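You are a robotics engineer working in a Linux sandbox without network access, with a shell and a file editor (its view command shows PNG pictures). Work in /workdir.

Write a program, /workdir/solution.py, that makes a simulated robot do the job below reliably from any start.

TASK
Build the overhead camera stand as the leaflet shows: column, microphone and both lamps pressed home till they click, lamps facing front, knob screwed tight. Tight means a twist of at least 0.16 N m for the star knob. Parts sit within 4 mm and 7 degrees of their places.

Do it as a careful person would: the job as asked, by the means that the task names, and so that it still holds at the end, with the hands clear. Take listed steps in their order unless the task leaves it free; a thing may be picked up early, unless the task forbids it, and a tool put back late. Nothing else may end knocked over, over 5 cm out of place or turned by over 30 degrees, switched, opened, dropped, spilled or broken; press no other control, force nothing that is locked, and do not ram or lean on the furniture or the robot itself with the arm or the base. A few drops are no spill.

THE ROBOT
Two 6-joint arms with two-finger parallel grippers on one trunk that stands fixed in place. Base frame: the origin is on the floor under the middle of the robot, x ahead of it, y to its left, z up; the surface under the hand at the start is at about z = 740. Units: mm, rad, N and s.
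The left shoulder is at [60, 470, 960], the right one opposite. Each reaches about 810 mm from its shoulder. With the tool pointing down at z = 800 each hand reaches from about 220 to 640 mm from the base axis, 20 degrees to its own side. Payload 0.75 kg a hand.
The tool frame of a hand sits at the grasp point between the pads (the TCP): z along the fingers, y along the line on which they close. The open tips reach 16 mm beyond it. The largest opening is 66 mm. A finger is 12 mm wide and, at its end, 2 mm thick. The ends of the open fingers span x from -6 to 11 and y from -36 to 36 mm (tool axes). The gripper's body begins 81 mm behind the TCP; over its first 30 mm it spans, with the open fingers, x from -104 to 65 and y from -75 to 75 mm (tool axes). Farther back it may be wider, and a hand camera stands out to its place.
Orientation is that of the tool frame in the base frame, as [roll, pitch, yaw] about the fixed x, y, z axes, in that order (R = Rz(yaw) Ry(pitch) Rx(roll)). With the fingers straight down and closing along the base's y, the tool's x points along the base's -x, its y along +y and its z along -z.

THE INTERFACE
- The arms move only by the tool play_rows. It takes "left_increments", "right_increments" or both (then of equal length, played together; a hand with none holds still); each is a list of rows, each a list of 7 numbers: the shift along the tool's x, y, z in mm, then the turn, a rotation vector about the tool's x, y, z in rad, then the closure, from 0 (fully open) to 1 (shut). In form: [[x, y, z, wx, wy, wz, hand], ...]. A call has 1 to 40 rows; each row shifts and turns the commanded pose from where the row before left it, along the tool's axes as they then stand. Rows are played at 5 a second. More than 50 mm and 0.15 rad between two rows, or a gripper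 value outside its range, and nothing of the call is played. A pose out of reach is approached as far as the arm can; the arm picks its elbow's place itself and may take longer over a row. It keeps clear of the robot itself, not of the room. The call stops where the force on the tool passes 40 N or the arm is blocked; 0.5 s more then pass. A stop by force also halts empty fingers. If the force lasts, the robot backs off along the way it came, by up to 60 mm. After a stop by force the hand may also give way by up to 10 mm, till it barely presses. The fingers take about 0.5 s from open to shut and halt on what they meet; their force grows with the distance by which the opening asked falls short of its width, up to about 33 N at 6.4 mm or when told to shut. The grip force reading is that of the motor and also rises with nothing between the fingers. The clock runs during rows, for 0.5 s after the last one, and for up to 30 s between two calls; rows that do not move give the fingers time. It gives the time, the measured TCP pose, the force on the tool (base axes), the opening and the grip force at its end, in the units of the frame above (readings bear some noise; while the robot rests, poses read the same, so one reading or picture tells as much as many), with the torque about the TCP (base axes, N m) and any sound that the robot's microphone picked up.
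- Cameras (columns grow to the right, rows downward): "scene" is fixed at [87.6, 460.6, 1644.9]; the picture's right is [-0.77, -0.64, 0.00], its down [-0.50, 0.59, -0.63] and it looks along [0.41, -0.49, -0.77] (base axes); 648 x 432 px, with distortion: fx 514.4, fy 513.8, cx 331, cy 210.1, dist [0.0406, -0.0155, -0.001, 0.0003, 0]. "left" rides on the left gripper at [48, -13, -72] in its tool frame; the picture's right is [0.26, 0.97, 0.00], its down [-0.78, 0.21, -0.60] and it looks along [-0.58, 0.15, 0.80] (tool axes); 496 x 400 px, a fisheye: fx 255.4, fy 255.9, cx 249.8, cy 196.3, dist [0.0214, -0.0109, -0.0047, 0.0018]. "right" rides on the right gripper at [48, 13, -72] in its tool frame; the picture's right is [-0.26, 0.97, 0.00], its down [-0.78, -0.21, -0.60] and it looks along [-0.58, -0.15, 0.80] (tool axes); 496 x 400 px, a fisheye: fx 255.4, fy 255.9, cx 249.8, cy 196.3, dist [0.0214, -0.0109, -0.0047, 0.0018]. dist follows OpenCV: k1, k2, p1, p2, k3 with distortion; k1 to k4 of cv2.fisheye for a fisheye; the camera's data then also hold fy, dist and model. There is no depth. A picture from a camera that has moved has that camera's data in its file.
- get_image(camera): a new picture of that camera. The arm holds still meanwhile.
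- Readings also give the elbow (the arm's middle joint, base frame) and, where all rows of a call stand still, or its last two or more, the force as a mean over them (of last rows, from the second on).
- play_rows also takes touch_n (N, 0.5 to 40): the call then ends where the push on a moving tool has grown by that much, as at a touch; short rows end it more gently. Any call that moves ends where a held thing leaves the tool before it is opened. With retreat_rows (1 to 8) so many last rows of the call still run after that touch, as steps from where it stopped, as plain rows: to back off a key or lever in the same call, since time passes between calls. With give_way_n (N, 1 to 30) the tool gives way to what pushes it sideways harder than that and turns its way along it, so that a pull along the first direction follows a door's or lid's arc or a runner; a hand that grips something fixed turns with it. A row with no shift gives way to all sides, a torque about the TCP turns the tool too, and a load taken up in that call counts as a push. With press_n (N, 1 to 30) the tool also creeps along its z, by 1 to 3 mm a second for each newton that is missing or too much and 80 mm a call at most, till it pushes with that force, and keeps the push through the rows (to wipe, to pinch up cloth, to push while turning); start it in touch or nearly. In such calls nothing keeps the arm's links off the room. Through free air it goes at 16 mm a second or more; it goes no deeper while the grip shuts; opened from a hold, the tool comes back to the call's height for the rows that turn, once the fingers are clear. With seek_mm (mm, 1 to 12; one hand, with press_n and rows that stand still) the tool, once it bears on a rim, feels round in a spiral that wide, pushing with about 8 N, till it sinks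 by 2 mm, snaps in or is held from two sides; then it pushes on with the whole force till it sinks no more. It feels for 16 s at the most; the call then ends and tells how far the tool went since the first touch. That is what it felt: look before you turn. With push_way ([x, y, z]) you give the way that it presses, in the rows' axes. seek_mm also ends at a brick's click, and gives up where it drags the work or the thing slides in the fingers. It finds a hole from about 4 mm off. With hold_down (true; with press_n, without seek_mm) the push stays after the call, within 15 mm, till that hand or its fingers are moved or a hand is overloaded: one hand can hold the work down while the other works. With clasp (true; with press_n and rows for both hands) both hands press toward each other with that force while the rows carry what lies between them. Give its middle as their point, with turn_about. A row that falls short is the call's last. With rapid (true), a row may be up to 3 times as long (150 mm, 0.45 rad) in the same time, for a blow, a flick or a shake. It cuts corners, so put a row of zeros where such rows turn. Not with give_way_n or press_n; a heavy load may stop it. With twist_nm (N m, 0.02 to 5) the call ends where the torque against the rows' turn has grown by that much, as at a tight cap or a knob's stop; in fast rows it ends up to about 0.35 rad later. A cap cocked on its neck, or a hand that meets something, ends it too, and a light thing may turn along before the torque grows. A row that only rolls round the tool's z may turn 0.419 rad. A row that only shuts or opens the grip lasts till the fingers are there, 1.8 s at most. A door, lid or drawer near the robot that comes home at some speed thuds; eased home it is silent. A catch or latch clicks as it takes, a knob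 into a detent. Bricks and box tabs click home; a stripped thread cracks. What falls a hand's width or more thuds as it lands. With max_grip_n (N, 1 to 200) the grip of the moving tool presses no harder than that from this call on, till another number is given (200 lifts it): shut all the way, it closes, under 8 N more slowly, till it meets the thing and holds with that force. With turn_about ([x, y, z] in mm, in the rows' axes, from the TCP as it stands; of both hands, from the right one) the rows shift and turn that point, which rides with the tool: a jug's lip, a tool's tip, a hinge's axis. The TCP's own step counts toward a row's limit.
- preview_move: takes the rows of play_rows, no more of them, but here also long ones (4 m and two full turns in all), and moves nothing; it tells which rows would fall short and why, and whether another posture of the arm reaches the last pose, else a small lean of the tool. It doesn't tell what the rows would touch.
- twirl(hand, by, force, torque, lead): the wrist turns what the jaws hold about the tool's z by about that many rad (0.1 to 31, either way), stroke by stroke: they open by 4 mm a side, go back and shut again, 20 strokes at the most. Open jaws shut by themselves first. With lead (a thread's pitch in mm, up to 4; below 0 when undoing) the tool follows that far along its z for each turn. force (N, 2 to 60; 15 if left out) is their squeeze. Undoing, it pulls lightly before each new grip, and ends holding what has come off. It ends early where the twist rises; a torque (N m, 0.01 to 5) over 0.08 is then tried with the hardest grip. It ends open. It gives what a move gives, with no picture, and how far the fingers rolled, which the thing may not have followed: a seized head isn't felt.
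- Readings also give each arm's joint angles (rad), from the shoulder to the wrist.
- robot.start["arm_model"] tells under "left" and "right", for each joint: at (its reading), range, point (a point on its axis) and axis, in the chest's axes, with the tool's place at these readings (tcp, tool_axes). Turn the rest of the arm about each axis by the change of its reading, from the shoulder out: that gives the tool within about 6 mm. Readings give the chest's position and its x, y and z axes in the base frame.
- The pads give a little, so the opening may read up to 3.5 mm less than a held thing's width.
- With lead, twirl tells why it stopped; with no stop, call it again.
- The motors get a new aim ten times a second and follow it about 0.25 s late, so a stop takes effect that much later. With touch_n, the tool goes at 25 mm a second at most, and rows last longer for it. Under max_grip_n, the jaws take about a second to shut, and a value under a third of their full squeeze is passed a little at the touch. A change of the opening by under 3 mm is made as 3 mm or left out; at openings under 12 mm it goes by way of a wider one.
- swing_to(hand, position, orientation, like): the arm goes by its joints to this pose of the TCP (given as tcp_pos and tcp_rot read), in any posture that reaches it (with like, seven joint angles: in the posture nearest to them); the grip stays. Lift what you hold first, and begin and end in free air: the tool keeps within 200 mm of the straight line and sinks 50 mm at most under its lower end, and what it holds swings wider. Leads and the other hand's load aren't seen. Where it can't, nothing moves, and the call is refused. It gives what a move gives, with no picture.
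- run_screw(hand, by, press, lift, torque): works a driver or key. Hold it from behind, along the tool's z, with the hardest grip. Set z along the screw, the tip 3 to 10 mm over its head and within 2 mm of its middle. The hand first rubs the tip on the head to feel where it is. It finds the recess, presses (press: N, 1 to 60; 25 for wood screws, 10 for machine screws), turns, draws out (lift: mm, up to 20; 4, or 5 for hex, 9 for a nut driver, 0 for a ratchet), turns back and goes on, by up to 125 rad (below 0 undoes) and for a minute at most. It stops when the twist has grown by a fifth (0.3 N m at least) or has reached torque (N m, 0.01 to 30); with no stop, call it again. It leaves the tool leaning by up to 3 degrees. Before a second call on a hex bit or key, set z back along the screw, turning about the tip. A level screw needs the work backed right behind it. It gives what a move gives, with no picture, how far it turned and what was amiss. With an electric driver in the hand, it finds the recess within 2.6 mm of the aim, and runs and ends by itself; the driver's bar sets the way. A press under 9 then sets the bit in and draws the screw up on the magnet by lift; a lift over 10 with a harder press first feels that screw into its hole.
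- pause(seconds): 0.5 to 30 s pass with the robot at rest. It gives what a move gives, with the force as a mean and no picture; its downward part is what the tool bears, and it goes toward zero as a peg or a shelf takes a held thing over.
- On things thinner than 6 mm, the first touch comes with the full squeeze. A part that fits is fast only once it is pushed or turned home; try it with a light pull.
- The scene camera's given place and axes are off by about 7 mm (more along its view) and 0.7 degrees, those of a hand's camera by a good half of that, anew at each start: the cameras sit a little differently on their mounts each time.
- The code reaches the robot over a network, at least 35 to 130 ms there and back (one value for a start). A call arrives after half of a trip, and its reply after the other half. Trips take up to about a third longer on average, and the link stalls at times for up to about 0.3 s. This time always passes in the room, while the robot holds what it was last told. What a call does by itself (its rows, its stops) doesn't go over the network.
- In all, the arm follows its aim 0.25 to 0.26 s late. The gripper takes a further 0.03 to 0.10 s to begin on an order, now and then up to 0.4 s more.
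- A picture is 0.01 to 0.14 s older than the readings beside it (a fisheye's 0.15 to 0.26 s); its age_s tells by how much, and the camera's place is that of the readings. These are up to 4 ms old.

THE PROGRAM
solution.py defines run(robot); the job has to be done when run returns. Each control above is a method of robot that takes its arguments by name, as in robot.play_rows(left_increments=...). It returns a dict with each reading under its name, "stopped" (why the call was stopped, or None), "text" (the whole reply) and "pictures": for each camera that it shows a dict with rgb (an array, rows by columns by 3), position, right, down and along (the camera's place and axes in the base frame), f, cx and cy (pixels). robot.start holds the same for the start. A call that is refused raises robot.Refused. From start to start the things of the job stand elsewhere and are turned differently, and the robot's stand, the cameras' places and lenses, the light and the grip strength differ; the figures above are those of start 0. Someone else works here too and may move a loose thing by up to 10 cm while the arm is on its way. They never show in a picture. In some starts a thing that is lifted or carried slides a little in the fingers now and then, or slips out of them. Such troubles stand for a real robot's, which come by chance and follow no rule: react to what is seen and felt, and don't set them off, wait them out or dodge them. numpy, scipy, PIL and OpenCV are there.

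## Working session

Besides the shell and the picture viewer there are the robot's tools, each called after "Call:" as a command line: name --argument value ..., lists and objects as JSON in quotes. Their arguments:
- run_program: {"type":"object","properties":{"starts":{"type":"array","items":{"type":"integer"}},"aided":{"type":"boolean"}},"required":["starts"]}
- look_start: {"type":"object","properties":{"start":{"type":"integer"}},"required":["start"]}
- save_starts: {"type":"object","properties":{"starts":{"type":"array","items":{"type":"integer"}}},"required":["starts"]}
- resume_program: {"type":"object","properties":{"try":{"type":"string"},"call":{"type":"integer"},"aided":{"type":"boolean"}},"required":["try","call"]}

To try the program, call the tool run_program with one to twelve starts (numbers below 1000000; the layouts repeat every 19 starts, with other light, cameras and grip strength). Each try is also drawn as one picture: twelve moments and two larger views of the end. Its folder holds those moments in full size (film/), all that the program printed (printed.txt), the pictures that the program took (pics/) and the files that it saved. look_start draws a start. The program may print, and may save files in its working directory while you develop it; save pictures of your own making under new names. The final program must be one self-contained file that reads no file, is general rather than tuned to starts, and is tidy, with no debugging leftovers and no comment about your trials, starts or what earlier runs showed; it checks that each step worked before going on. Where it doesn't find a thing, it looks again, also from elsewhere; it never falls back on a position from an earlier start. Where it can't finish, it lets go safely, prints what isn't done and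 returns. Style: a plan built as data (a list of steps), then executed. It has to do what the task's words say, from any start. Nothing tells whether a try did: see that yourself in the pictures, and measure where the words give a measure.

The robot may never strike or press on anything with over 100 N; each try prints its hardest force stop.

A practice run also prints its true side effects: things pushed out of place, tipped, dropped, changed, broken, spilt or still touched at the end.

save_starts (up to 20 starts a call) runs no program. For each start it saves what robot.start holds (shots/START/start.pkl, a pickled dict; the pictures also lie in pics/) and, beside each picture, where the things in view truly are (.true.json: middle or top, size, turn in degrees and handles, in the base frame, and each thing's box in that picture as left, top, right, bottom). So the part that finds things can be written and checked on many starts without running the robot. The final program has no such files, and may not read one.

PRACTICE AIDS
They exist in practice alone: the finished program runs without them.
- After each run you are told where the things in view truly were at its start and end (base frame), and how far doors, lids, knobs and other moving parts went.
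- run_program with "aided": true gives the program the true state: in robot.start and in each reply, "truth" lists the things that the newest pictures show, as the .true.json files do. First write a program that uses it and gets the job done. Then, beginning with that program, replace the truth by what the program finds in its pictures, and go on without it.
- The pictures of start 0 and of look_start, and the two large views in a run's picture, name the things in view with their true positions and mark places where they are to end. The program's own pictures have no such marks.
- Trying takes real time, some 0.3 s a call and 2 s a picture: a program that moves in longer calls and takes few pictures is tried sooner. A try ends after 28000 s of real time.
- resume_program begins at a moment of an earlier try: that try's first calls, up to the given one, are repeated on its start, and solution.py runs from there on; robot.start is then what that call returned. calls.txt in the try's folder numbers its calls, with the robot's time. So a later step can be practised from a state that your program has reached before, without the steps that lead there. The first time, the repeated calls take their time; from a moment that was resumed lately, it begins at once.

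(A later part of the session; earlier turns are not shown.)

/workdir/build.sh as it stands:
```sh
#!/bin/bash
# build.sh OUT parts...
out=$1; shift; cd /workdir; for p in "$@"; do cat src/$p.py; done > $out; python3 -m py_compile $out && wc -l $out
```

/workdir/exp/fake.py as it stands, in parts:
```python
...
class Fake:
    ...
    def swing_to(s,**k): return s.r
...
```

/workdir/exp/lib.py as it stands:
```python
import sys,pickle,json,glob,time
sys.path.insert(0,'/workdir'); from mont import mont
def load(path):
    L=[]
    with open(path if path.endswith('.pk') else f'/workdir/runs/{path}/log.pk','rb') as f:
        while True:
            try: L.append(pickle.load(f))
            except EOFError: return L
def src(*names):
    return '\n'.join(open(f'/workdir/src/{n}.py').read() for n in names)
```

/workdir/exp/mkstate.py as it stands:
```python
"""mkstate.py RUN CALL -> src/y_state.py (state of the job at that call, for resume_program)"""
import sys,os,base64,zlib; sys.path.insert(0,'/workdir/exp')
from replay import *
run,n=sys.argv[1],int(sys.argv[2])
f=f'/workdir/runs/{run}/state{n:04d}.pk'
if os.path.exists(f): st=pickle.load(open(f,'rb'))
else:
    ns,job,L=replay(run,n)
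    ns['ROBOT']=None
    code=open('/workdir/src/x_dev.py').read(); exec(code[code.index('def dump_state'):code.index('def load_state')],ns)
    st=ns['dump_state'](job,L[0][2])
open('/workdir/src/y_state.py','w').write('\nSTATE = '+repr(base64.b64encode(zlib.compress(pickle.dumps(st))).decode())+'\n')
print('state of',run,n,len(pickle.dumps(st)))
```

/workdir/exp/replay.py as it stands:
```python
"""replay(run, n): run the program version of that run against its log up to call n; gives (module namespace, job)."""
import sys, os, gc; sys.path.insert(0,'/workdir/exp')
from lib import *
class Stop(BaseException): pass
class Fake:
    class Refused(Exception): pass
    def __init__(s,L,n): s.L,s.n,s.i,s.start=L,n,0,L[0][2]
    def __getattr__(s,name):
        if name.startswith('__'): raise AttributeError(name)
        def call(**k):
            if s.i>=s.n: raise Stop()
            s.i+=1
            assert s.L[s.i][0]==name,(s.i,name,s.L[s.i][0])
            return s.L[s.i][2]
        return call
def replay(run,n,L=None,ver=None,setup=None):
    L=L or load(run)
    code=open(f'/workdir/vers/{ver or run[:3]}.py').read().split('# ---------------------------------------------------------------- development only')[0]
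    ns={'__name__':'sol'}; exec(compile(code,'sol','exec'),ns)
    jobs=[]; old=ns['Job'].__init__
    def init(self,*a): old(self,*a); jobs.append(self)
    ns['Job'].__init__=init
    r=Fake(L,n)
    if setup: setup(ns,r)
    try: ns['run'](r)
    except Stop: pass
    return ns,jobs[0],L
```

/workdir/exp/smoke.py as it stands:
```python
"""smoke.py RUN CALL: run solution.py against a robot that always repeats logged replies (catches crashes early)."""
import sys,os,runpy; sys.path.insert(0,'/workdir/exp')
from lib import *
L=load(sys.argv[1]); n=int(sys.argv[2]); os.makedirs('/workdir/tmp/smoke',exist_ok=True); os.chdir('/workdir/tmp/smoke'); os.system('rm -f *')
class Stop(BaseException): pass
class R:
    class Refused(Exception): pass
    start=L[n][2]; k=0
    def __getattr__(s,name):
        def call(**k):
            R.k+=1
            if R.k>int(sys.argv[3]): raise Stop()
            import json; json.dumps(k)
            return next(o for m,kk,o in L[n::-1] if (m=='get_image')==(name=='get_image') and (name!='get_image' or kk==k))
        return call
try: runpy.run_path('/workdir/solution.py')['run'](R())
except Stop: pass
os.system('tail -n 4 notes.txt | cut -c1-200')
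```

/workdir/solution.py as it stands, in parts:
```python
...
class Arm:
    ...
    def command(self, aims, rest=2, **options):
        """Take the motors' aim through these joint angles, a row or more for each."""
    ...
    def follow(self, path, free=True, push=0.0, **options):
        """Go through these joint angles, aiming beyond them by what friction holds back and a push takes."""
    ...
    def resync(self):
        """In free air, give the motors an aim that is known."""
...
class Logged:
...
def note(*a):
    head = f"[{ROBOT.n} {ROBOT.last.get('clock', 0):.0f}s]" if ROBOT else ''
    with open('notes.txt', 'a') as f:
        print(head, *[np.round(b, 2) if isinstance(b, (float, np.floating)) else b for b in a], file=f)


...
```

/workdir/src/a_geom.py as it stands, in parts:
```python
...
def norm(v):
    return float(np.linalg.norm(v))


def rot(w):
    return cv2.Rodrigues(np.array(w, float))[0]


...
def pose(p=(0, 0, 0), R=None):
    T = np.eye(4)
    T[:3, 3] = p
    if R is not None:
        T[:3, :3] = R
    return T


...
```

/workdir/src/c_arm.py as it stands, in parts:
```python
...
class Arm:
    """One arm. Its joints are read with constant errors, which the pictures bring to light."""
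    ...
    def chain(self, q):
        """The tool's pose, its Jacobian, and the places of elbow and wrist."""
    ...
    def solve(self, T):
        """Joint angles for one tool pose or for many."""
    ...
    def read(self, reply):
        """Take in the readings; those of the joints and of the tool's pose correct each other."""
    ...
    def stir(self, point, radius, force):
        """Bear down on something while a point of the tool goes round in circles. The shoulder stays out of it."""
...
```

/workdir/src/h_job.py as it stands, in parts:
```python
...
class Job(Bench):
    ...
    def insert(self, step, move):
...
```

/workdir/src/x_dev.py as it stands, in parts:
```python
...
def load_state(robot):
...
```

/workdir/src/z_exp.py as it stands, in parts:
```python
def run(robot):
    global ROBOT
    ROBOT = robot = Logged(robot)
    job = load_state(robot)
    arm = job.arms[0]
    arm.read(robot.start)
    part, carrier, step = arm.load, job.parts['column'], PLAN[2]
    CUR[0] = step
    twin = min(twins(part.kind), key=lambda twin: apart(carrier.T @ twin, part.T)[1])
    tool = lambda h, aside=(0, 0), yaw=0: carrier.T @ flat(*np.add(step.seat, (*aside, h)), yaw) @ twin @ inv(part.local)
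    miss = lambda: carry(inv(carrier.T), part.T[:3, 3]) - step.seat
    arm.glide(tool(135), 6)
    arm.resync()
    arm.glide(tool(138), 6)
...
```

```bash
cd /workdir && sed -i 's/    arm.read(robot.start)/    arm.read(robot.pause(seconds=0.5))/' src/z_exp.py && ./build.sh solution.py a_geom b_shape c_arm d_view e_parts f_world g_plan h_job x_dev y_state z_exp && python3 exp/smoke.py 010_start15 203 25
```

```text
1986 solution.py
[23 352s]   contact l short [0. 0. 0.] at [368.5 -34.8 933.8] F [ 0.7 -0.8 -0.2] w 28.8
[24 352s]   contact l short [0. 0. 0.] at [368.5 -34.8 933.8] F [ 0.7 -0.8 -0.2] w 28.8
[25 352s]   contact l short [0. 0. 0.] at [368.5 -34.8 933.8] F [ 0.7 -0.8 -0.2] w 28.8
[25 352s] TRIAL (1.5, 0) 0 [  0.1   0.1 114.8] [  0.1   0.1 114.8] | [  0.1   0.1 114.8] [ 0.7 -0.8 -0.2] [  0.1   0.1 114.8] [ 0.7 -0.8 -0.2] [  0.1   0.1 114.8] [ 0.7 -0.8 -0.2] [  0.1   0.1 114.8] 
```

Call:
resume_program --try "010_start15" --call 203 --aided true

```text
start 15: the program ran to its end; ended at 659 s after 104 calls; force stops 0; side effects: cs short is still touched; cs short does not stay where it was left; picture: runs/012_start15/film.png
truly, at the start (base frame, mm): camera stand base middle [528.0, -15.0, 766.0], turned -97.0 degrees; battery pack middle [550.0, -340.0, 781.0], turned -90.0 degrees; short spacer middle [586.0, 185.0, 769.0], turned -86.0 degrees; lamp bar middle [501.0, 250.0, 779.0], turned -86.0 degrees; long spacer middle [581.0, 255.0, 778.0], turned -86.0 degrees; camera boom middle [471.0, -190.0, 781.0], turned -90.0 degrees; counterweight middle [445.0, -439.0, 752.0], turned -15.0 degrees; small camera middle [390.0, -330.0, 766.0], turned -90.0 degrees; square column middle [577.0, 325.0, 824.0], turned -86.0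 degrees; little lamp middle [419.0, 290.0, 776.0], turned -86.0 degrees; little lamp middle [424.0, 200.0, 776.0], turned -86.0 degrees; star knob middle [460.0, -270.0, 771.0], turned -90.0 degrees; microphone middle [470.0, -345.0, 781.0], turned -90.0 degrees; boom parts board middle [465.0, -270.0, 753.0], turned -90.0 degrees; column parts board middle [496.0, 250.0, 753.0], turned -86.0 degrees
truly, at the end (base frame, mm): camera stand base middle [353.0, -30.0, 766.0], turned -99.0 degrees; battery pack middle [301.0, -70.0, 795.0], turned -99.0 degrees; short spacer middle [369.0, -32.0, 943.0], turned -99.0 degrees; lamp bar middle [501.0, 250.0, 779.0], turned -86.0 degrees; long spacer middle [581.0, 255.0, 778.0], turned -86.0 degrees; camera boom middle [471.0, -190.0, 781.0], turned -90.0 degrees; counterweight middle [445.0, -439.0, 752.0], turned -15.0 degrees; small camera middle [390.0, -330.0, 766.0], turned -90.0 degrees; square column middle [372.0, -33.0, 838.0], turned 171.0 degrees; little lamp middle [418.0, 290.0, 776.0], turned -86.0 degrees; little lamp middle [424.0, 200.0, 776.0], turned -86.0 degrees; star knob middle [460.0, -270.0, 771.0], turned -90.0 degrees; microphone middle [470.0, -345.0, 781.0], turned -90.0 degrees; boom parts board middle [465.0, -270.0, 753.0], turned -90.0 degrees; column parts board middle [496.0, 250.0, 753.0], turned -86.0 degrees
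```

```bash
cd /workdir; ls runs | tail -2; grep -v contact runs/012_start15/notes.txt | sed -E 's/\[ +/[/g; s/  +/ /g' | cut -c1-260
```

```text
011_start15
012_start15
[5 358s] look l base 0.82*0.97 sh0.4 s1; short spacer 0.80*0.98 sh0.7 s0 miss[0.4 -0.6 138.2] t0.2 y0.1 ERR[-0.7 0. -0.8] tt1/0 hand[2.5 0. 9.6][-21.7 0.1 -53. ]
[9 369s] TRIAL (0, 0) 0 [0.2 -0.8 121.5] [-1. 0.2 113. ] | [-0.3 1.3 106.4] [0.9 -1.4 1.7] [-1.1 0.7 94. ] [1.4 0.6 -2.9] [369.0, -35.0, 900.0] [350.0, -32.0, 766.0]
[14 382s] TRIAL (0, 0) 0 [1.8 -0.4 123.4] [-1.1 0.2 112.8] | [0.1 1. 107. ] [1. -1.2 2.6] [-1.2 1. 95.4] [1.6 -1.3 -0.7] [369.0, -35.0, 902.0] [350.0, -32.0, 766.0]
[19 396s] TRIAL (1.5, 0) 0 [2. 0.8 123.9] [1.8 0. 114.2] | [1.5 0.5 108.2] [0. -1.1 4.5] [-1.1 0.9 96.4] [1.6 1.2 -2.8] [369.0, -35.0, 903.0] [350.0, -32.0, 766.0]
[24 408s] TRIAL (-1.5, 0) 0 [-2.3 -0.1 121.8] [-2.8 0.1 112.3] | [-1.9 0.5 108. ] [-1.3 3. 2. ] [-1.3 1.2 102.4] [1.4 -2. 2.1] [369.0, -35.0, 909.0] [350.0, -32.0, 766.0]
[29 421s] TRIAL (0, 1.5) 0 [0.8 1.6 124.7] [-1.2 2. 112.1] | [0.3 2. 107.7] [0.2 -0.3 1.4] [-1.1 1.2 95.1] [0.2 1.2 -1.3] [369.0, -35.0, 901.0] [350.0, -32.0, 766.0]
[33 430s] TRIAL (0, -1.5) 0 [0.8 -1.8 122.9] [1.3 -1.7 116. ] | [-1. 1.2 106.3] [1.1 -2. 2.3] [369.0, -35.0, 912.0] [350.0, -32.0, 766.0]
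[38 442s] TRIAL (2, 2) 0 [0.5 1.4 122.2] [1.3 2.5 113.7] | [2. 2.8 108.5] [-1.2 0.1 8.6] [-0.2 1.9 94.3] [-0.7 2.8 0.2] [370.0, -36.0, 901.0] [350.0, -32.0, 766.0]
[43 455s] TRIAL (-2, 2) 0 [-3.1 2.7 120.4] [0.5 2. 115.5] | [-1.4 2.3 107.4] [-1.6 0.7 3.2] [-1.6 1. 95.3] [1.2 -0.6 -2. ] [369.0, -35.0, 902.0] [350.0, -32.0, 766.0]
[48 468s] TRIAL (2, -2) 0 [2.2 -2.6 121.6] [1.9 -1.5 116. ] | [1.2 0.3 108. ] [-0.2 -0.4 3.2] [-1.2 1. 94.2] [1.7 1.5 -2.3] [369.0, -35.0, 901.0] [350.0, -32.0, 766.0]
[54 488s] TRIAL (-2, -2) 0 [-0.9 -3.8 119.1] [-2. -2. 114.2] | [-2.5 0. 108.3] [0.9 -1.7 4. ] [-1.3 1. 106.8] [0.7 -1.5 5.6] [-3.8 2.8 94.9] [3. -0.9 -3.1] [371.0, -33.0, 901.0] [352.0, -30.0, 766.0]
[60 507s] TRIAL (0, 0) 4 [-0.4 -1.9 124. ] [0.1 0.4 112.2] | [1.4 0.9 110.4] [3.3 -7.1 2. ] [-1.2 2.2 108.2] [-2.3 7. 5.3] [-3.3 2.8 95.4] [-0.1 4.4 -3. ] [371.0, -33.0, 902.0] [352.0, -30.0, 766.0]
[67 535s] TRIAL (1, 1) -4 [1.2 2. 121.8] [1.3 1.5 116.5] | [1.9 2.8 110.3] [0.1 -1.8 13.3] [2. 3. 110.3] [-3. 5.9 7.4] [3.3 3.9 110.3] [-0.7 2.5 6.7] [3.7 5. 110.2] [-0.8 3. 5.7] [372.0, -40.0, 917.0] [352.0, -30.0, 766.0]
[74 562s] TRIAL (3.5, 0) 0 [4.4 -0.2 123.6] [3.6 -0.1 114.7] | [3.9 0.7 110.1] [-3.3 0.8 12.8] [3.6 0.8 109.9] [-2. 4.8 8.9] [3.5 2.1 110.1] [-1. 0.9 9.8] [-1. 4.6 108.3] [-3.1 8.8 7.6] [372.0, -35.0, 915.0] [352.0, -30.0, 766.0]
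[81 588s] TRIAL (0, -3.5) 0 [-0.2 -2.5 119.9] [-0.9 -2.7 115.9] | [0.9 -1.8 110.1] [-0.4 -0.7 12.2] [0.5 -1.8 109.8] [-0.5 -0.2 12.7] [0.4 -0.4 110.1] [-0.1 -0. 13.7] [-0.7 1. 109. ] [1. 0.6 6.1] [368.0, -35.0, 916.0] [352.0, -30.0, 766.0]
[83 590s] look l base 0.82*0.95 sh0.4 s1; short spacer 0.81*0.99 sh0.7 s1 miss[2.5 -2.3 126.1] t2.3 y-0.7 ERR[0.6 0.9 -1.9] tt1/0 hand[2.4 0. 9.5][-21.7 0. -53. ]
[86 609s] < play_rows the left tool went since the first touch: [0.9, 1.3, -77.0]
[86 609s] SEEK (2, 2) [0.9 0.5 107.8] [-0.6 1.5 30.5] [-0.1 2.7 5.5]
[90 617s] look l base 0.84*0.97 sh0.4 s1; short spacer 0.82*0.99 sh0.7 s0 miss[-0.1 -0.5 137.4] t0.3 y0.2 ERR[0.4 0.4 -1.6] tt1/0 hand[2.4 0. 9.5][-21.6 0. -53. ]
[93 630s] < play_rows the left tool went since the first touch: [1.6, -0.3, -74.4]
[93 630s] SEEK (-2, -2) [-1.4 -2.2 112.1] [-1.3 1.4 33.9] [2. -2.5 3.4]
[97 638s] look l base 0.85*0.97 sh0.4 s0; short spacer 0.82*0.99 sh0.7 s0 miss[-0.1 -1.3 139.4] t0.5 y-0.0 ERR[0.1 0.5 -1.6] tt1/0 hand[2.4 0. 9.4][-21.6 0. -53.1]
[100 654s] < play_rows the left tool went since the first touch: [0.2, 2.0, -2.4] stopped in row 3 (left hand): it sank and bears again, or is held from two sides; the commanded pose is now the measured one
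[100 654s] SEEK (3.5, 0) [3.2 1.1 109.4] [1. 2. 106.6] [-0.8 3. 9.1]
[104 659s] look l base 0.84*0.97 sh0.4 s0; short spacer 0.82*0.99 sh0.7 s0 miss[0.1 -1.5 136.9] t0.3 y0.1 ERR[0.3 0.4 -1.1] tt1/0 hand[2.4 0. 9.4][-21.6 0. -53.1]
```

```bash
cd /workdir && cat > exp/t19.py <<'E'
import sys; sys.path.insert(0,'exp')
from lib import *
exec(src('a_geom','b_shape','c_arm','d_view'))
np.set_printoptions(precision=1,suppress=True,linewidth=220,formatter={'float':lambda x:f'{x:6.1f}'})
L=load('012_start15'); a=Arm(SimpleNamespace(start=load('010_start15')[0][2]),'left')
T=None
for i,(n,k,o) in enumerate(L[:60]):
    if 'left_tcp_pos' not in o: continue
    q0=a.q; a.read(o)
    if n=='swing_to': T=pose(k['position'],Rotation.from_euler('xyz',k['orientation']).as_matrix()); aim=a.solve(T)
    elif n=='play_rows' and T is not None:
        aim0=aim; seq=[aim]
        for r in k['left_increments']: T=T@pose(r[:3],rot(r[3:6])); seq.append(a.solve(T))
        aim=a.solve(T)
        if np.linalg.norm(a.force)<5 and len(seq)<12: print(i,len(seq)-1,'dAim',(aim-aim0)*1e3,'dq',(a.q-q0)*1e3,'lag',(aim-a.q)*1e3)
E
python3 exp/t19.py
```

```text
6 6 dAim [   1.8    3.2   60.5    6.4  -54.0  -19.2] dq [  -0.4    0.5   55.2    6.7  -53.8  -19.6] lag [  -0.6   -4.7   -8.4    5.8    1.9    1.4]
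7 6 dAim [   3.8    5.2   16.2    3.2  -19.4   -5.9] dq [   0.5    6.7   17.1    8.0  -17.8   -3.8] lag [   2.6   -6.2   -9.2    0.9    0.3   -0.8]
8 6 dAim [   0.5    4.1   19.8   -3.3  -25.0  -10.0] dq [   2.6    1.2   20.2   -0.9  -28.7   -6.7] lag [   0.5   -3.2   -9.6   -1.5    4.0   -4.1]
10 10 dAim [   2.4  -51.8 -106.4  -15.2  100.4   43.5] dq [  -0.5  -15.7  -93.5  -13.1  104.2   34.7] lag [  -2.0  -47.5  -22.1    2.1    4.4    6.1]
13 6 dAim [  -6.5   49.4   16.3    4.7  -21.4  -11.5] dq [  -1.4    2.9   15.9    7.4  -24.0  -13.4] lag [  -3.6   -5.2   -3.1    3.4   -0.7   -1.8]
15 10 dAim [   1.7  -56.5  -93.8   -8.6   89.1   41.9] dq [  -0.0  -15.0  -93.4  -14.0  101.0   37.1] lag [  -2.7  -51.6  -10.1    5.9   -2.3    0.7]
16 5 dAim [  -4.5   28.0   40.3    6.1  -38.8  -23.2] dq [  -5.3   -0.5   29.1   11.0  -37.5  -22.9] lag [  -1.9  -23.1    1.1    1.0   -3.6    0.4]
17 7 dAim [   4.9   18.0   22.9   -3.7  -22.1   -6.1] dq [   1.7    1.9   27.3   -4.3  -26.7   -5.1] lag [   1.4   -7.0   -3.4    1.6    1.0   -0.7]
18 6 dAim [  -2.0    6.1   19.5    7.5  -21.6   -9.3] dq [  -0.0    0.6   19.9    5.8  -21.6   -5.9] lag [  -0.6   -1.5   -3.8    3.3    1.0   -4.1]
20 10 dAim [   2.3  -55.6  -91.4   -4.9   89.4   38.7] dq [  -1.8  -16.5  -83.6   -4.6   96.8   33.2] lag [  -0.3  -47.3  -19.6   -4.4    3.7    5.9]
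22 6 dAim [  -4.4   47.0   19.6    6.2  -23.8   -7.6] dq [   0.9    0.2   31.8    3.3  -33.2   -8.6] lag [  -3.5   -2.9  -16.1    5.1    7.3    1.4]
23 6 dAim [  -1.0    7.5   12.7    3.1  -18.6   -8.3] dq [  -0.8    3.5    9.2    3.7  -15.3   -4.1] lag [  -3.7    1.1  -12.7    4.5    4.0   -2.8]
25 8 dAim [   0.4  -59.7  -82.5   -6.0   70.5   32.2] dq [  -3.6   -5.4  -84.3   -7.8   88.0   34.4] lag [   0.7  -52.8  -12.4    1.1    0.3   -0.1]
26 4 dAim [   4.1   51.4   23.2    1.2  -22.5  -14.8] dq [   0.0    4.2   12.8    4.7  -18.8  -17.2] lag [   4.7   -5.6   -2.0   -2.4   -3.4    2.3]
27 7 dAim [   2.0    2.0   28.5    2.1  -28.5   -7.4] dq [   3.9    0.5   40.2    0.3  -37.1   -7.2] lag [   2.8   -4.1  -13.7   -0.6    5.1    2.0]
28 6 dAim [  -4.7    5.2   16.0    1.7  -20.7   -9.1] dq [  -1.8    4.7    6.9    2.9  -13.5  -10.4] lag [  -0.1   -3.6   -4.5   -1.8   -2.1    3.3]
30 10 dAim [   1.7  -52.1 -101.2  -11.3   96.9   43.6] dq [  -0.3  -15.1 -100.9  -11.9  106.2   42.5] lag [  -1.5  -45.4  -15.9    2.3    2.6    0.2]
32 6 dAim [   0.3   45.7   24.5    5.2  -24.6  -10.2] dq [  -1.6    5.5   13.8    5.8  -17.2   -8.8] lag [  -0.1   -8.1    4.7    6.5   -6.7   -2.1]
33 7 dAim [   5.0    2.5   30.2    3.3  -30.6  -10.7] dq [   5.1    0.3   33.5    8.2  -36.5   -7.5] lag [  -0.2   -5.9    1.4    1.7   -0.8   -5.3]
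34 8 dAim [   3.3  -53.4  -75.2   -5.9   69.3   33.5] dq [   2.4  -10.3  -53.8   -1.9   61.2   24.2] lag [   0.6  -49.0  -20.0   -2.3    7.4    4.0]
36 6 dAim [   6.3    8.9   22.1   -2.9  -23.2   -5.0] dq [   3.8   12.6    3.2   -7.3  -13.7    0.1] lag [   2.2   -2.3   -8.7    0.2   -1.3   -1.6]
39 10 dAim [   2.7  -49.9 -103.6  -12.2  100.5   48.5] dq [  -0.3  -17.6  -87.1  -14.5   93.4   44.2] lag [  -1.9  -39.7  -32.1    4.4   14.5   -3.2]
41 5 dAim [  -7.0   47.2   16.0    4.1  -18.8   -9.3] dq [  -4.7    4.2   10.3    3.3  -22.0   -6.8] lag [  -2.5   -0.7  -10.6    5.7    8.1   -4.5]
42 7 dAim [   6.4    4.8   24.3    3.9  -21.5  -11.2] dq [  -0.4    2.8   22.7   10.7  -18.2  -19.8] lag [   4.3    1.2   -9.0   -1.1    4.7    4.1]
44 10 dAim [  -0.4  -53.8  -98.1  -10.6   92.4   44.1] dq [  -2.0   -7.9  -98.1  -10.1  105.0   37.2] lag [  -1.0  -50.0  -16.6    2.1    5.4   -0.0]
47 7 dAim [   0.7   49.1   23.4    0.9  -26.4   -9.9] dq [   2.3    1.7   24.9    6.4  -29.7  -10.3] lag [   0.7    0.1   -1.3   -2.0   -1.9   -6.2]
49 10 dAim [   2.7  -55.2  -92.5   -5.3   88.9   42.2] dq [  -0.8  -14.6  -86.9  -10.2   95.6   31.5] lag [  -1.6  -48.1  -18.5    0.7    6.1    4.8]
51 5 dAim [   4.5   44.8   16.7    3.6  -19.8   -2.1] dq [   3.9   -0.2   17.3    1.5  -20.5   -0.3] lag [   2.7   -4.8   -6.4    1.8    0.0    0.3]
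52 6 dAim [   0.3    5.9   19.7    3.7  -23.4   -9.5] dq [   2.1    0.2   21.2    7.0  -27.3   -8.5] lag [   0.9    0.8   -7.9   -1.4    4.0   -0.7]
55 10 dAim [   4.8  -58.4  -90.2   -7.1   86.2   38.7] dq [  -2.8  -14.8  -92.3   -8.4  100.9   38.1] lag [   0.5  -49.6  -13.6   -2.9    1.7    3.1]
57 7 dAim [   8.0   10.2   23.9   -4.8  -25.0   -6.4] dq [   6.0   19.6    1.1   -7.4  -15.0   -5.2] lag [   3.9   -4.0   -9.6    0.2   -0.6    1.5]
```

```bash
cd /workdir && cat > exp/t20.py <<'E'
import sys; sys.path.insert(0,'exp')
from lib import *
exec(src('a_geom','b_shape','c_arm','d_view'))
np.set_printoptions(precision=1,suppress=True,linewidth=220,formatter={'float':lambda x:f'{x:6.1f}'})
ALL=pickle.load(open('tmp/cmds.pk','rb'))
Z=np.array([(d['q1']-d['q0'])*1e3 for D in ALL.values() for d in D if len(d['aims'])==0 and d['ok']])
print(len(Z),'zero-row median abs',np.median(abs(Z),axis=0))
L=load('007_start13/log.pkl') if False else None
# consecutive same-direction small moves: dq - dAim per joint, correlations
R=[]
for D in ALL.values():
    for p,d in zip(D,D[1:]):
        if p['side']!=d['side'] or not(p['ok'] and d['ok'] and p['free'] and d['free']) or not len(d['aims']) or not len(p['aims']): continue
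        da=d['aim1']-d['aim0']; dq=d['q1']-d['q0']; pq=p['q1']-p['q0']
        ok=(dq*pq>0)&(abs(dq)>.002)&(abs(pq)>.002)&(abs(da)<.1)&(abs(pq)<.1)
        R.append(np.where(ok,(dq-da)*1e3,np.nan))
R=np.array(R); print('sd',np.nanstd(R,0),'n',(~np.isnan(R)).sum(0))
for i in range(6): print([round(float(np.corrcoef(R[m][:,i],R[m][:,j])[0,1]),2) if (m:=~np.isnan(R[:,i]+R[:,j])).sum()>5 else None for j in range(6)])
E
python3 exp/t20.py; ls runs/007_start13; sed -n 1,60p vers/007.py 2>/dev/null | head -5; ls vers exp
```

```text
204 zero-row median abs [   0.4    0.9    1.2    1.0    1.2    0.5]
sd [  24.9    5.9    6.9    8.7    6.3    6.1] n [ 62 112 144  95 176 129]
[1.0, -0.18, -0.33, 0.9, -0.42, 0.43]
[-0.18, 1.0, -0.9, -0.27, 0.23, 0.21]
[-0.33, -0.9, 1.0, -0.56, -0.74, -0.27]
[0.9, -0.27, -0.56, 1.0, -0.42, 0.01]
[-0.42, 0.23, -0.74, -0.42, 1.0, -0.15]
[0.43, 0.21, -0.27, 0.01, -0.15, 1.0]
calls.txt
film
film.png
log.pkl
notes.txt
pics
printed.txt
solution.py
exp:
ba.pkl
ba.py
base.py
cal.py
cam0.py
cams.pkl
col.pkl
d1.py
fake.py
fing0.py
fing1.py
fr.py
fr2.py
fr3.py
kin.py
kin0.py
lib.py
mdl.py
mkstate.py
q1.py
q2.py
replay.py
show.py
smoke.py
stiff.py
t1.py
t10.py
t11.py
t12.py
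t13.py
t14.py
t15.py
t16.py
t17.py
t18.py
t19.py
t2.py
t20.py
t3.py
t4.py
t5.py
t6.py
t7.py
t8.py
t9.py
top.py

vers:
010.py
```

```bash
cd /workdir && cat > exp/t19.py <<'E'
import sys; sys.path.insert(0,'exp')
from lib import *
exec(src('a_geom','b_shape','c_arm','d_view'))
np.set_printoptions(precision=1,suppress=True,linewidth=220,formatter={'float':lambda x:f'{x:6.2f}'})
L=load('012_start15'); a=Arm(SimpleNamespace(start=load('010_start15')[0][2]),'left')
T=None; X=[]
for i,(n,k,o) in enumerate(L[:84]):
    if 'left_tcp_pos' not in o: continue
    q0=a.q; a.read(o)
    if n=='swing_to': T=pose(k['position'],Rotation.from_euler('xyz',k['orientation']).as_matrix()); aim=a.solve(T)
    elif n=='play_rows' and T is not None:
        for r in k['left_increments']: T=T@pose(r[:3],rot(r[3:6]))
        aim=a.solve(T); J=a.chain(a.q)[1]
        tau=-(J[:3].T@a.force/1000+J[3:].T@o['left_ft_torque'])
        X.append(np.r_[(aim-a.q)*1e3,tau,np.linalg.norm(a.force)])
        if i<30: print(i,'lag',X[-1][:6],'tau',tau)
X=np.array(X)
for j in range(6):
    for m,nm in ((X[:,12]<4,'free'),(X[:,12]>0,'all')):
        p=np.polyfit(X[m,6+j],X[m,j],1); print(j+1,nm,p,'res',(X[m,j]-np.polyval(p,X[m,6+j])).std().round(2),'sd',X[m,j].std().round(2),end='   ')
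    print()
E
python3 exp/t19.py
```

```text
4 lag [ -2.88  -7.42 -13.80   6.04   2.14   0.99] tau [ -0.51  -0.58  -1.56   0.06  -1.28   0.01]
6 lag [ -0.63  -4.70  -8.42   5.78   1.93   1.37] tau [ -0.03   0.74   0.73  -0.13   0.28  -0.00]
7 lag [  2.64  -6.17  -9.24   0.93   0.31  -0.81] tau [ -0.33  -0.09  -0.84   0.02  -0.78  -0.00]
8 lag [  0.50  -3.23  -9.58  -1.45   3.95  -4.11] tau [ -0.01   1.00   0.88  -0.20   0.31  -0.03]
9 lag [ -4.89 -11.43  -9.18   4.21   8.18  -2.69] tau [ -0.91  -1.48  -0.77  -0.11   0.05   0.06]
10 lag [ -2.03 -47.50 -22.10   2.05   4.35   6.11] tau [ -0.11  -1.27  -0.67   0.08   0.01   0.01]
11 lag [ -0.39 -56.38   9.88   4.00 -11.96  -0.43] tau [  0.67   0.31   1.79  -0.01   1.62  -0.03]
12 lag [  1.55 -51.70  -3.49   6.08  -3.28  -3.73] tau [  0.54   0.42   1.91  -0.11   1.63  -0.05]
13 lag [ -3.58  -5.20  -3.08   3.40  -0.67  -1.80] tau [ -0.17   1.59   1.22  -0.26   0.36   0.04]
14 lag [ -4.41 -10.12  -9.69   0.44   9.60  -4.08] tau [ -0.39  -0.31   0.20  -0.10   0.34   0.01]
15 lag [ -2.72 -51.61 -10.12   5.87  -2.31   0.73] tau [  0.12  -1.27  -0.70   0.16  -0.00   0.04]
16 lag [ -1.87 -23.10   1.08   0.99  -3.61   0.38] tau [  0.17   0.60   0.91  -0.06   0.56   0.01]
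17 lag [  1.36  -6.97  -3.37   1.64   0.98  -0.70] tau [  0.01   0.46   0.15  -0.05  -0.06  -0.01]
18 lag [ -0.61  -1.51  -3.80   3.34   1.05  -4.09] tau [  0.26   2.59   1.67  -0.26   0.28   0.01]
19 lag [ -4.44  -8.26 -11.75  -4.11  11.05   0.45] tau [ -1.11  -1.47  -0.85  -0.16  -0.02   0.01]
20 lag [ -0.29 -47.34 -19.62  -4.37   3.70   5.93] tau [ -0.34  -1.19  -0.64   0.03   0.00   0.03]
21 lag [  1.79 -49.69  -3.90   2.10  -2.03   0.33] tau [  0.64   0.22   1.72  -0.07   1.57  -0.02]
22 lag [ -3.53  -2.93 -16.14   5.06   7.34   1.36] tau [  0.14   0.24   0.11   0.03  -0.08   0.00]
23 lag [ -3.70   1.12 -12.69   4.46   4.02  -2.78] tau [ -0.28   1.17   0.08  -0.09  -0.44   0.03]
24 lag [ -3.32   1.60 -14.23  -0.71  17.77   2.06] tau [ -0.11   1.49   1.41  -0.18   0.68   0.10]
25 lag [  0.69 -52.77 -12.42   1.14   0.26  -0.14] tau [  0.04  -1.30  -0.70   0.11   0.01  -0.01]
26 lag [  4.73  -5.60  -1.98  -2.40  -3.38   2.26] tau [  0.18   0.72   0.53  -0.03   0.14   0.01]
27 lag [  2.80  -4.05 -13.67  -0.61   5.14   2.03] tau [ -0.13   0.46   0.28  -0.09   0.01   0.02]
28 lag [ -0.08  -3.56  -4.53  -1.77  -2.12   3.34] tau [ -0.03   0.72   0.45  -0.07   0.02   0.00]
29 lag [ -3.51  -8.35 -15.67   1.61  11.82  -0.89] tau [ -0.43  -0.69  -0.53  -0.02  -0.12  -0.01]
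1 free [  4.60  -0.39] res 1.97 sd 2.55   1 all [  3.13  -0.80] res 2.09 sd 2.59   
2 free [ 14.59 -17.96] res 13.54 sd 20.8   2 all [  5.90 -23.04] res 19.18 sd 23.82   
3 free [  6.70 -11.55] res 5.46 sd 7.2   3 all [  3.66 -11.07] res 6.81 sd 8.68   
4 free [  1.58   1.09] res 2.87 sd 2.88   4 all [  9.03   1.53] res 3.1 sd 4.02   
5 free [  1.37   4.07] res 5.74 sd 5.76   5 all [ -2.40   2.90] res 6.58 sd 6.84   
6 free [ 34.70  -0.72] res 3.39 sd 3.51   6 all [ 62.29  -2.25] res 4.47 sd 4.94   
```

```bash
cd /workdir && cat > src/z_exp.py <<'E'


def run(robot):
    global ROBOT
    np.set_printoptions(formatter={'float': lambda x: f'{x:6.1f}'})
    ROBOT = robot = Logged(robot)
    arm = Arm(robot, 'left')
    arm.resync()
    q = np.array([-1.141, 0.60, 0.98, 0.374, 1.3, -1.07])
    arm.follow(np.linspace(arm.q, q, 14)[1:], free=False, rest=5)
    arm.resync()

    def go(tag, steps, rest=2):
        q0, a0 = arm.q, arm.aim
        arm.command([a0 + np.array(s) / 1000 for s in steps], rest=rest)
        note(tag, 'dAim', (arm.aim - a0) * 1e3, 'dq', (arm.q - q0) * 1e3, 'lag', (arm.aim - arm.q) * 1e3)
    E6 = np.eye(6)
    for _ in range(4):
        go('zero', [], 2)
    for j in (2, 3):
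        for s in (1, -1):
            for _ in range(6):
                go(f'j{j + 1}', [s * 8 * E6[j]])
    d = np.array([0.5, 0.3, 1, 0.5, -1, -0.5])
    for n, rest in ((1, 2), (4, 2), (4, 8)):
        for _ in range(4):
            go('back', [-30 * d, -60 * d, -100 * d, -60 * d], 0)
            go(f'ret{n},{rest}', np.linspace(0, 60, n + 1)[1:, None] * d, rest)
    for _ in range(3):
        go('back', [-30 * d, -60 * d, -100 * d, -60 * d], 0)
        arm.aim = arm.aim + 0.06 * d
        T = arm.chain(arm.aim)[0]
        arm.read(robot.swing_to(hand='left', position=T[:3, 3].tolist(), orientation=Rotation.from_matrix(T[:3, :3]).as_euler('xyz').tolist()))
        note('swing', 'lag', (arm.aim - arm.q) * 1e3)
        go('zero', [], 2)
E
./build.sh solution.py a_geom b_shape c_arm d_view e_parts f_world g_plan h_job x_dev z_exp && python3 exp/smoke.py 010_start15 0 200
```

```text
1973 solution.py
[61 0s] zero dAim [   0.0    0.0   -0.0    0.0    0.0    0.0] dq [   0.0    0.0    0.0    0.0    0.0    0.0] lag [  -0.0  -22.2   -7.0    0.0    0.0    0.0]
[62 0s] back dAim [ -30.0  -18.0  -60.0  -30.0   60.0   30.0] dq [   0.0    0.0    0.0    0.0    0.0    0.0] lag [ -30.0  -40.2  -67.0  -30.0   60.0   30.0]
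[63 0s] swing lag [  -0.0  -22.2   -7.0    0.0    0.0    0.0]
[64 0s] zero dAim [   0.0    0.0   -0.0    0.0    0.0    0.0] dq [   0.0    0.0    0.0    0.0    0.0    0.0] lag [  -0.0  -22.2   -7.0    0.0    0.0    0.0]
```

Call:
run_program --starts '[15]' --aided true

```text
start 15: the program ran to its end; ended at 97 s after 64 calls; force stops 0; side effects: none; picture: runs/013_start15/film.png
truly, at the start (base frame, mm): camera stand base middle [528.0, -15.0, 766.0], turned -97.0 degrees; battery pack middle [550.0, -340.0, 781.0], turned -90.0 degrees; short spacer middle [586.0, 185.0, 769.0], turned -86.0 degrees; lamp bar middle [501.0, 250.0, 779.0], turned -86.0 degrees; long spacer middle [581.0, 255.0, 778.0], turned -86.0 degrees; camera boom middle [471.0, -190.0, 781.0], turned -90.0 degrees; counterweight middle [445.0, -439.0, 752.0], turned -15.0 degrees; small camera middle [390.0, -330.0, 766.0], turned -90.0 degrees; square column middle [577.0, 325.0, 824.0], turned -86.0 degrees; little lamp middle [419.0, 290.0, 776.0], turned -86.0 degrees; little lamp middle [424.0, 200.0, 776.0], turned -86.0 degrees; star knob middle [460.0, -270.0, 771.0], turned -90.0 degrees; microphone middle [470.0, -345.0, 781.0], turned -90.0 degrees; boom parts board middle [465.0, -270.0, 753.0], turned -90.0 degrees; column parts board middle [496.0, 250.0, 753.0], turned -86.0 degrees
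truly, at the end (base frame, mm): camera stand base middle [528.0, -15.0, 766.0], turned -97.0 degrees; battery pack middle [550.0, -340.0, 781.0], turned -90.0 degrees; short spacer middle [586.0, 185.0, 769.0], turned -86.0 degrees; lamp bar middle [501.0, 250.0, 779.0], turned -86.0 degrees; long spacer middle [581.0, 255.0, 778.0], turned -86.0 degrees; camera boom middle [471.0, -190.0, 781.0], turned -90.0 degrees; counterweight middle [445.0, -439.0, 752.0], turned -15.0 degrees; small camera middle [390.0, -330.0, 766.0], turned -90.0 degrees; square column middle [577.0, 325.0, 824.0], turned -86.0 degrees; little lamp middle [419.0, 290.0, 776.0], turned -86.0 degrees; little lamp middle [424.0, 200.0, 776.0], turned -86.0 degrees; star knob middle [460.0, -270.0, 771.0], turned -90.0 degrees; microphone middle [470.0, -345.0, 781.0], turned -90.0 degrees; boom parts board middle [465.0, -270.0, 753.0], turned -90.0 degrees; column parts board middle [496.0, 250.0, 753.0], turned -86.0 degrees
```

```bash
cd /workdir; grep -v -e contact -e back runs/013_start15/notes.txt | sed -E 's/dAim \[[^]]*\]//; s/^\[[0-9]+ /[/' | cut -c1-260
```

```text
[7s] zero  dq [   0.1    0.1    0.2   -0.0   -0.0   -0.0] lag [   0.4  -28.3   -5.8    0.1    1.0    0.0]
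[8s] zero  dq [  -0.0    0.0    0.2   -0.0    0.1   -0.0] lag [   0.5  -28.4   -6.0    0.2    0.9    0.1]
[9s] zero  dq [   0.0   -0.6    1.3    0.1   -0.4   -0.1] lag [   0.4  -27.7   -7.3    0.1    1.3    0.2]
[10s] zero  dq [  -0.1    0.1    0.1   -0.0    0.0   -0.1] lag [   0.6  -27.8   -7.4    0.1    1.3    0.2]
[11s] j3  dq [   0.3   -0.4    4.8   -1.6   -0.3    0.3] lag [   0.3  -27.4   -4.1    1.7    1.6   -0.1]
[13s] j3  dq [   0.3    0.1   14.0   -1.7   -2.8    0.1] lag [  -0.1  -27.5  -10.1    3.4    4.4   -0.2]
[14s] j3  dq [  -0.0   -0.6    2.1    3.2    0.2   -0.6] lag [  -0.0  -26.9   -4.2    0.1    4.2    0.4]
[15s] j3  dq [   0.2   -0.4   11.9   -3.9    0.0    0.6] lag [  -0.2  -26.5   -8.1    4.0    4.2   -0.3]
[16s] j3  dq [  -0.2   -0.2    6.8    3.8   -0.5    0.1] lag [  -0.0  -26.3   -6.9    0.3    4.6   -0.4]
[18s] j3  dq [  -0.1   -0.1    7.2   -3.9    0.4   -0.2] lag [   0.1  -26.2   -6.1    4.2    4.2   -0.1]
[19s] j3  dq [   0.5   -0.2   -0.3   -0.9    3.0    2.9] lag [  -0.4  -26.0  -13.8    5.1    1.3   -3.0]
[20s] j3  dq [  -0.2    0.1  -10.9    0.4    1.8    0.3] lag [  -0.1  -26.1  -10.9    4.6   -0.5   -3.2]
[21s] j3  dq [  -0.0    0.0   -3.1   -0.3   -0.4    0.4] lag [  -0.1  -26.1  -15.8    5.0   -0.1   -3.7]
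[22s] j3  dq [   0.4   -0.0  -14.0   -0.3    2.9    1.1] lag [  -0.5  -26.1   -9.8    5.2   -3.0   -4.8]
[24s] j3  dq [  -0.1   -0.5   -5.0    0.1    0.1    0.4] lag [  -0.3  -25.6  -12.8    5.1   -3.1   -5.2]
[25s] j3  dq [   0.2   -0.7   -3.6    1.6   -6.5   -2.0] lag [  -0.5  -24.9  -17.2    3.6    3.4   -3.1]
[26s] j4  dq [   0.2   -0.7   -0.2    7.2   -0.1    0.2] lag [  -0.7  -24.2  -17.0    4.3    3.6   -3.4]
[28s] j4  dq [  -0.1    0.7   -1.2    6.6   -0.2    0.1] lag [  -0.6  -24.9  -15.8    5.7    3.8   -3.5]
[29s] j4  dq [  -0.1   -0.4   -0.2    7.1   -0.3    0.1] lag [  -0.5  -24.5  -15.6    6.6    4.1   -3.6]
[30s] j4  dq [   0.4   -0.1   -0.1    6.8    0.2   -0.1] lag [  -0.9  -24.4  -15.4    7.8    3.9   -3.4]
[31s] j4  dq [  -0.2   -0.2  -12.9    8.8   11.2    1.9] lag [  -0.7  -24.2   -2.6    7.0   -7.3   -5.3]
[32s] j4  dq [  -0.1    0.1   -1.1    7.5   -1.5    0.1] lag [  -0.6  -24.3   -1.5    7.5   -5.8   -5.4]
[34s] j4  dq [   0.0    0.1    0.0   -2.2   -4.9   -3.0] lag [  -0.6  -24.4   -1.5    1.6   -0.8   -2.4]
[35s] j4  dq [  -0.0   -0.4    3.7   -2.2    0.1   -0.3] lag [  -0.6  -24.0   -5.3   -4.2   -1.0   -2.1]
[36s] j4  dq [   0.1    0.1   -0.5  -10.3   -0.3   -0.4] lag [  -0.7  -24.1   -4.8   -1.8   -0.7   -1.7]
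[37s] j4  dq [  -0.2   -0.0    0.0  -10.5    0.0   -0.1] lag [  -0.5  -24.1   -4.9    0.7   -0.7   -1.6]
[39s] j4  dq [   0.2   -0.9    0.6  -12.0    0.2    0.5] lag [  -0.6  -23.2   -5.4    4.8   -0.9   -2.1]
[40s] j4  dq [  -0.1    0.1    0.1   -0.0    0.0   -0.1] lag [  -0.5  -23.2   -5.5   -3.2   -0.9   -2.0]
[43s] ret1,2  dq [  11.8   -3.0   40.2   22.6  -58.1  -26.9] lag [  -3.7  -20.1    5.4   11.2   -5.5   -9.6]
[45s] ret1,2  dq [  12.5   -0.9   51.9   23.7  -72.4  -26.8] lag [   0.5  -19.7    5.3    6.5   -4.0  -10.1]
[48s] ret1,2  dq [  12.4   -2.2   49.2   25.4  -69.6  -29.0] lag [   2.6  -17.0   -0.3    4.5   -6.0   -5.7]
[51s] ret1,2  dq [  12.0   -2.0   55.7   24.3  -57.5  -27.0] lag [   4.5   -9.4  -19.9    5.3    6.0    3.7]
[54s] ret4,2  dq [  14.3   -0.8   52.0   30.0  -59.7  -22.8] lag [   2.4   -8.2  -19.1    1.8    6.0   -1.7]
[58s] ret4,2  dq [  16.1   -1.0   54.5   21.9  -63.2  -19.2] lag [   0.6   -4.9  -14.1    6.5    8.1   -5.1]
[61s] ret4,2  dq [  19.3   -0.3   56.1   23.7  -68.0  -29.9] lag [   0.5   -4.9  -14.1    5.2    4.2   -5.3]
[64s] ret4,2  dq [  17.2   -1.8   40.3   23.1  -50.5  -17.4] lag [   0.0   -3.1   -1.3    8.6   -4.1   -6.9]
[69s] ret4,8  dq [  16.2   -0.2   58.1   27.5  -85.0  -36.6] lag [   2.5   -3.5  -12.5    3.8    6.0   -3.4]
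[73s] ret4,8  dq [  17.6    0.2   43.7   25.2  -63.5  -27.3] lag [   1.2   -3.9   -0.2    7.0   -7.3  -10.0]
[78s] ret4,8  dq [  16.2    0.8   38.7   28.1  -57.3  -27.7] lag [   2.4   -5.9    5.1    5.3   -9.7   -6.9]
[82s] ret4,8  dq [  17.7   -0.8   65.2   24.8  -83.7  -36.8] lag [   1.2   -5.6  -14.3    5.3    1.1   -5.2]
[85s] swing lag [   0.7   -5.9    3.5   11.0   -7.6   -9.0]
[86s] zero  dq [   0.2    0.7    1.7    5.4   -2.1   -6.1] lag [   0.5   -6.6    1.8    5.6   -5.5   -2.9]
[92s] swing lag [  34.5    8.4   -7.0 3147.7 2601.0 -3159.0]
[93s] zero  dq [   0.6    1.5   -2.1   -2.9   -1.2    0.5] lag [  33.9    6.9   -4.9 3150.6 2602.2 -3159.5]
[96s] swing lag [  32.3    4.9    3.6 3158.6 2606.6 -3169.4]
[97s] zero  dq [   0.3    0.3    0.1    0.0    0.1    0.0] lag [  32.0    4.6    3.4 3158.6 2606.4 -3169.5]
```

```bash
cd /workdir
python3 - <<'E'
import sys; sys.path.insert(0,'exp')
from lib import *
import cv2, numpy as np
L=load('010_start17')
for i,(n,k,o) in enumerate(L):
    if n=='twirl':
        print(i,[l for l in o['text'].split('\n') if not l.startswith(('truth','left_','right_t','right_e','chest','right_j'))], o.get('right_tcp_pos'),o.get('left_tcp_pos'))
        print([ (t['name'],t['centre'],t['yaw'],t['tilt']) for t in o['truth'] if t['name'] in('star knob','camera boom')])
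for t in L[-1][2]['truth']: print(t['name'],t['centre'],t['size'],t['yaw'],t['tilt'],t['foot_top_z'])
pics=[i for i,l in enumerate(L) if l[0]=='get_image']
print(pics[-30:])
ims=[]
for i in (487,504,580,606):
    i=min(pics,key=lambda p:abs(p-i))
    p=list(L[i][2]['pictures'].values())[0]['rgb']
    im=(255*(np.array(p)[::-1,::-1,::-1]/255.)**.7).astype(np.uint8)
    ims.append(cv2.resize(im,None,fx=1.5,fy=1.5,interpolation=cv2.INTER_CUBIC))
cv2.imwrite('tmp/a.png',np.vstack([np.hstack(ims[:2]),np.hstack(ims[2:])]))
E
```

```text
469 ['clock: 790.3', 'right_wrist_force: [-0.3, -0.1, 0.1]', 'right_mean force: [0.24, -0.3, -0.07]', 'right_ft_torque: [0.02, -0.02, 0.01]', 'right_grip_width: 65.9', 'right_grip_force: 0.0', 'stops so far: 3, the hardest at 42 N', 'fingers rolled: 3.997', 'strokes: 5'] [328.4, -501.7, 1036.3] [363.7, 33.1, 935.4]
[('camera boom', [333.0, 28.0, 894.0], -81.0, 2), ('star knob', [362.0, 33.0, 927.0], -31.0, 0)]
470 ['clock: 854.5', 'right_wrist_force: [0.1, 0.1, 0.1]', 'right_mean force: [-0.11, 0.03, 0.07]', 'right_ft_torque: [0.0, -0.02, 0.02]', 'right_grip_width: 65.9', 'right_grip_force: 0.0', 'stops so far: 3, the hardest at 42 N', 'fingers rolled: 8.255', 'strokes: 4'] [328.2, -501.7, 1036.8] [365.5, 31.7, 935.9]
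[('camera boom', [333.0, 28.0, 894.0], -81.0, 2), ('star knob', [362.0, 33.0, 925.0], -143.0, 0)]
471 ['clock: 956.2', 'right_wrist_force: [-0.7, 0.4, -0.6]', 'right_mean force: [0.05, -0.03, -0.26]', 'right_ft_torque: [0.0, 0.0, 0.01]', 'right_grip_width: 65.9', 'right_grip_force: 0.2', 'stops so far: 3, the hardest at 42 N', 'fingers rolled: 9.355', 'strokes: 7', 'stopped: the twist at the wrist rose to the torque asked for'] [328.4, -501.7, 1037.2] [366.3, 29.6, 918.9]
[('camera boom', [335.0, 29.0, 895.0], -85.0, 0), ('star knob', [364.0, 32.0, 923.0], 7.0, 0)]
camera stand base [344.0, 29.0, 766.0] [160.0, 140.0, 52.0] -82.0 0 [740.0, 792.0]
battery pack [306.0, -25.0, 795.0] [44.0, 22.0, 75.0] -82.0 0 [758.0, 833.0]
short spacer [364.0, 32.0, 803.0] [30.0, 30.0, 22.0] -172.0 0 [792.0, 814.0]
lamp bar [364.0, 32.0, 827.0] [194.0, 36.0, 26.0] -82.0 0 [814.0, 840.0]
long spacer [364.0, 32.0, 860.0] [30.0, 30.0, 40.0] -174.0 0 [840.0, 880.0]
camera boom [335.0, 28.0, 895.0] [70.0, 218.0, 30.0] -83.0 0 [879.0, 910.0]
counterweight [424.0, 39.0, 904.0] [36.0, 36.0, 24.0] -63.0 0 [892.0, 916.0]
small camera [253.0, 18.0, 893.0] [60.0, 42.0, 39.0] -83.0 0 [873.0, 912.0]
square column [364.0, 32.0, 838.0] [20.0, 20.0, 160.0] -172.0 0 [758.0, 918.0]
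little lamp [354.0, 109.0, 844.0] [36.0, 28.0, 36.0] -82.0 0 [826.0, 862.0]
little lamp [375.0, -46.0, 844.0] [36.0, 28.0, 36.0] -84.0 0 [826.0, 862.0]
star knob [364.0, 32.0, 923.0] [36.0, 36.0, 27.0] 7.0 0 [910.0, 937.0]
microphone [309.0, 25.0, 914.0] [21.0, 21.0, 46.0] -95.0 0 [892.0, 937.0]
column parts board [426.0, 309.0, 753.0] [250.0, 250.0, 26.0] -85.0 0 [740.0, 766.0]
boom parts board [415.0, -220.0, 753.0] [250.0, 250.0, 26.0] -90.0 0 [740.0, 766.0]Traceback (most recent call last):
  File "<stdin>", line 9, in <module>
KeyError: 'size'
```

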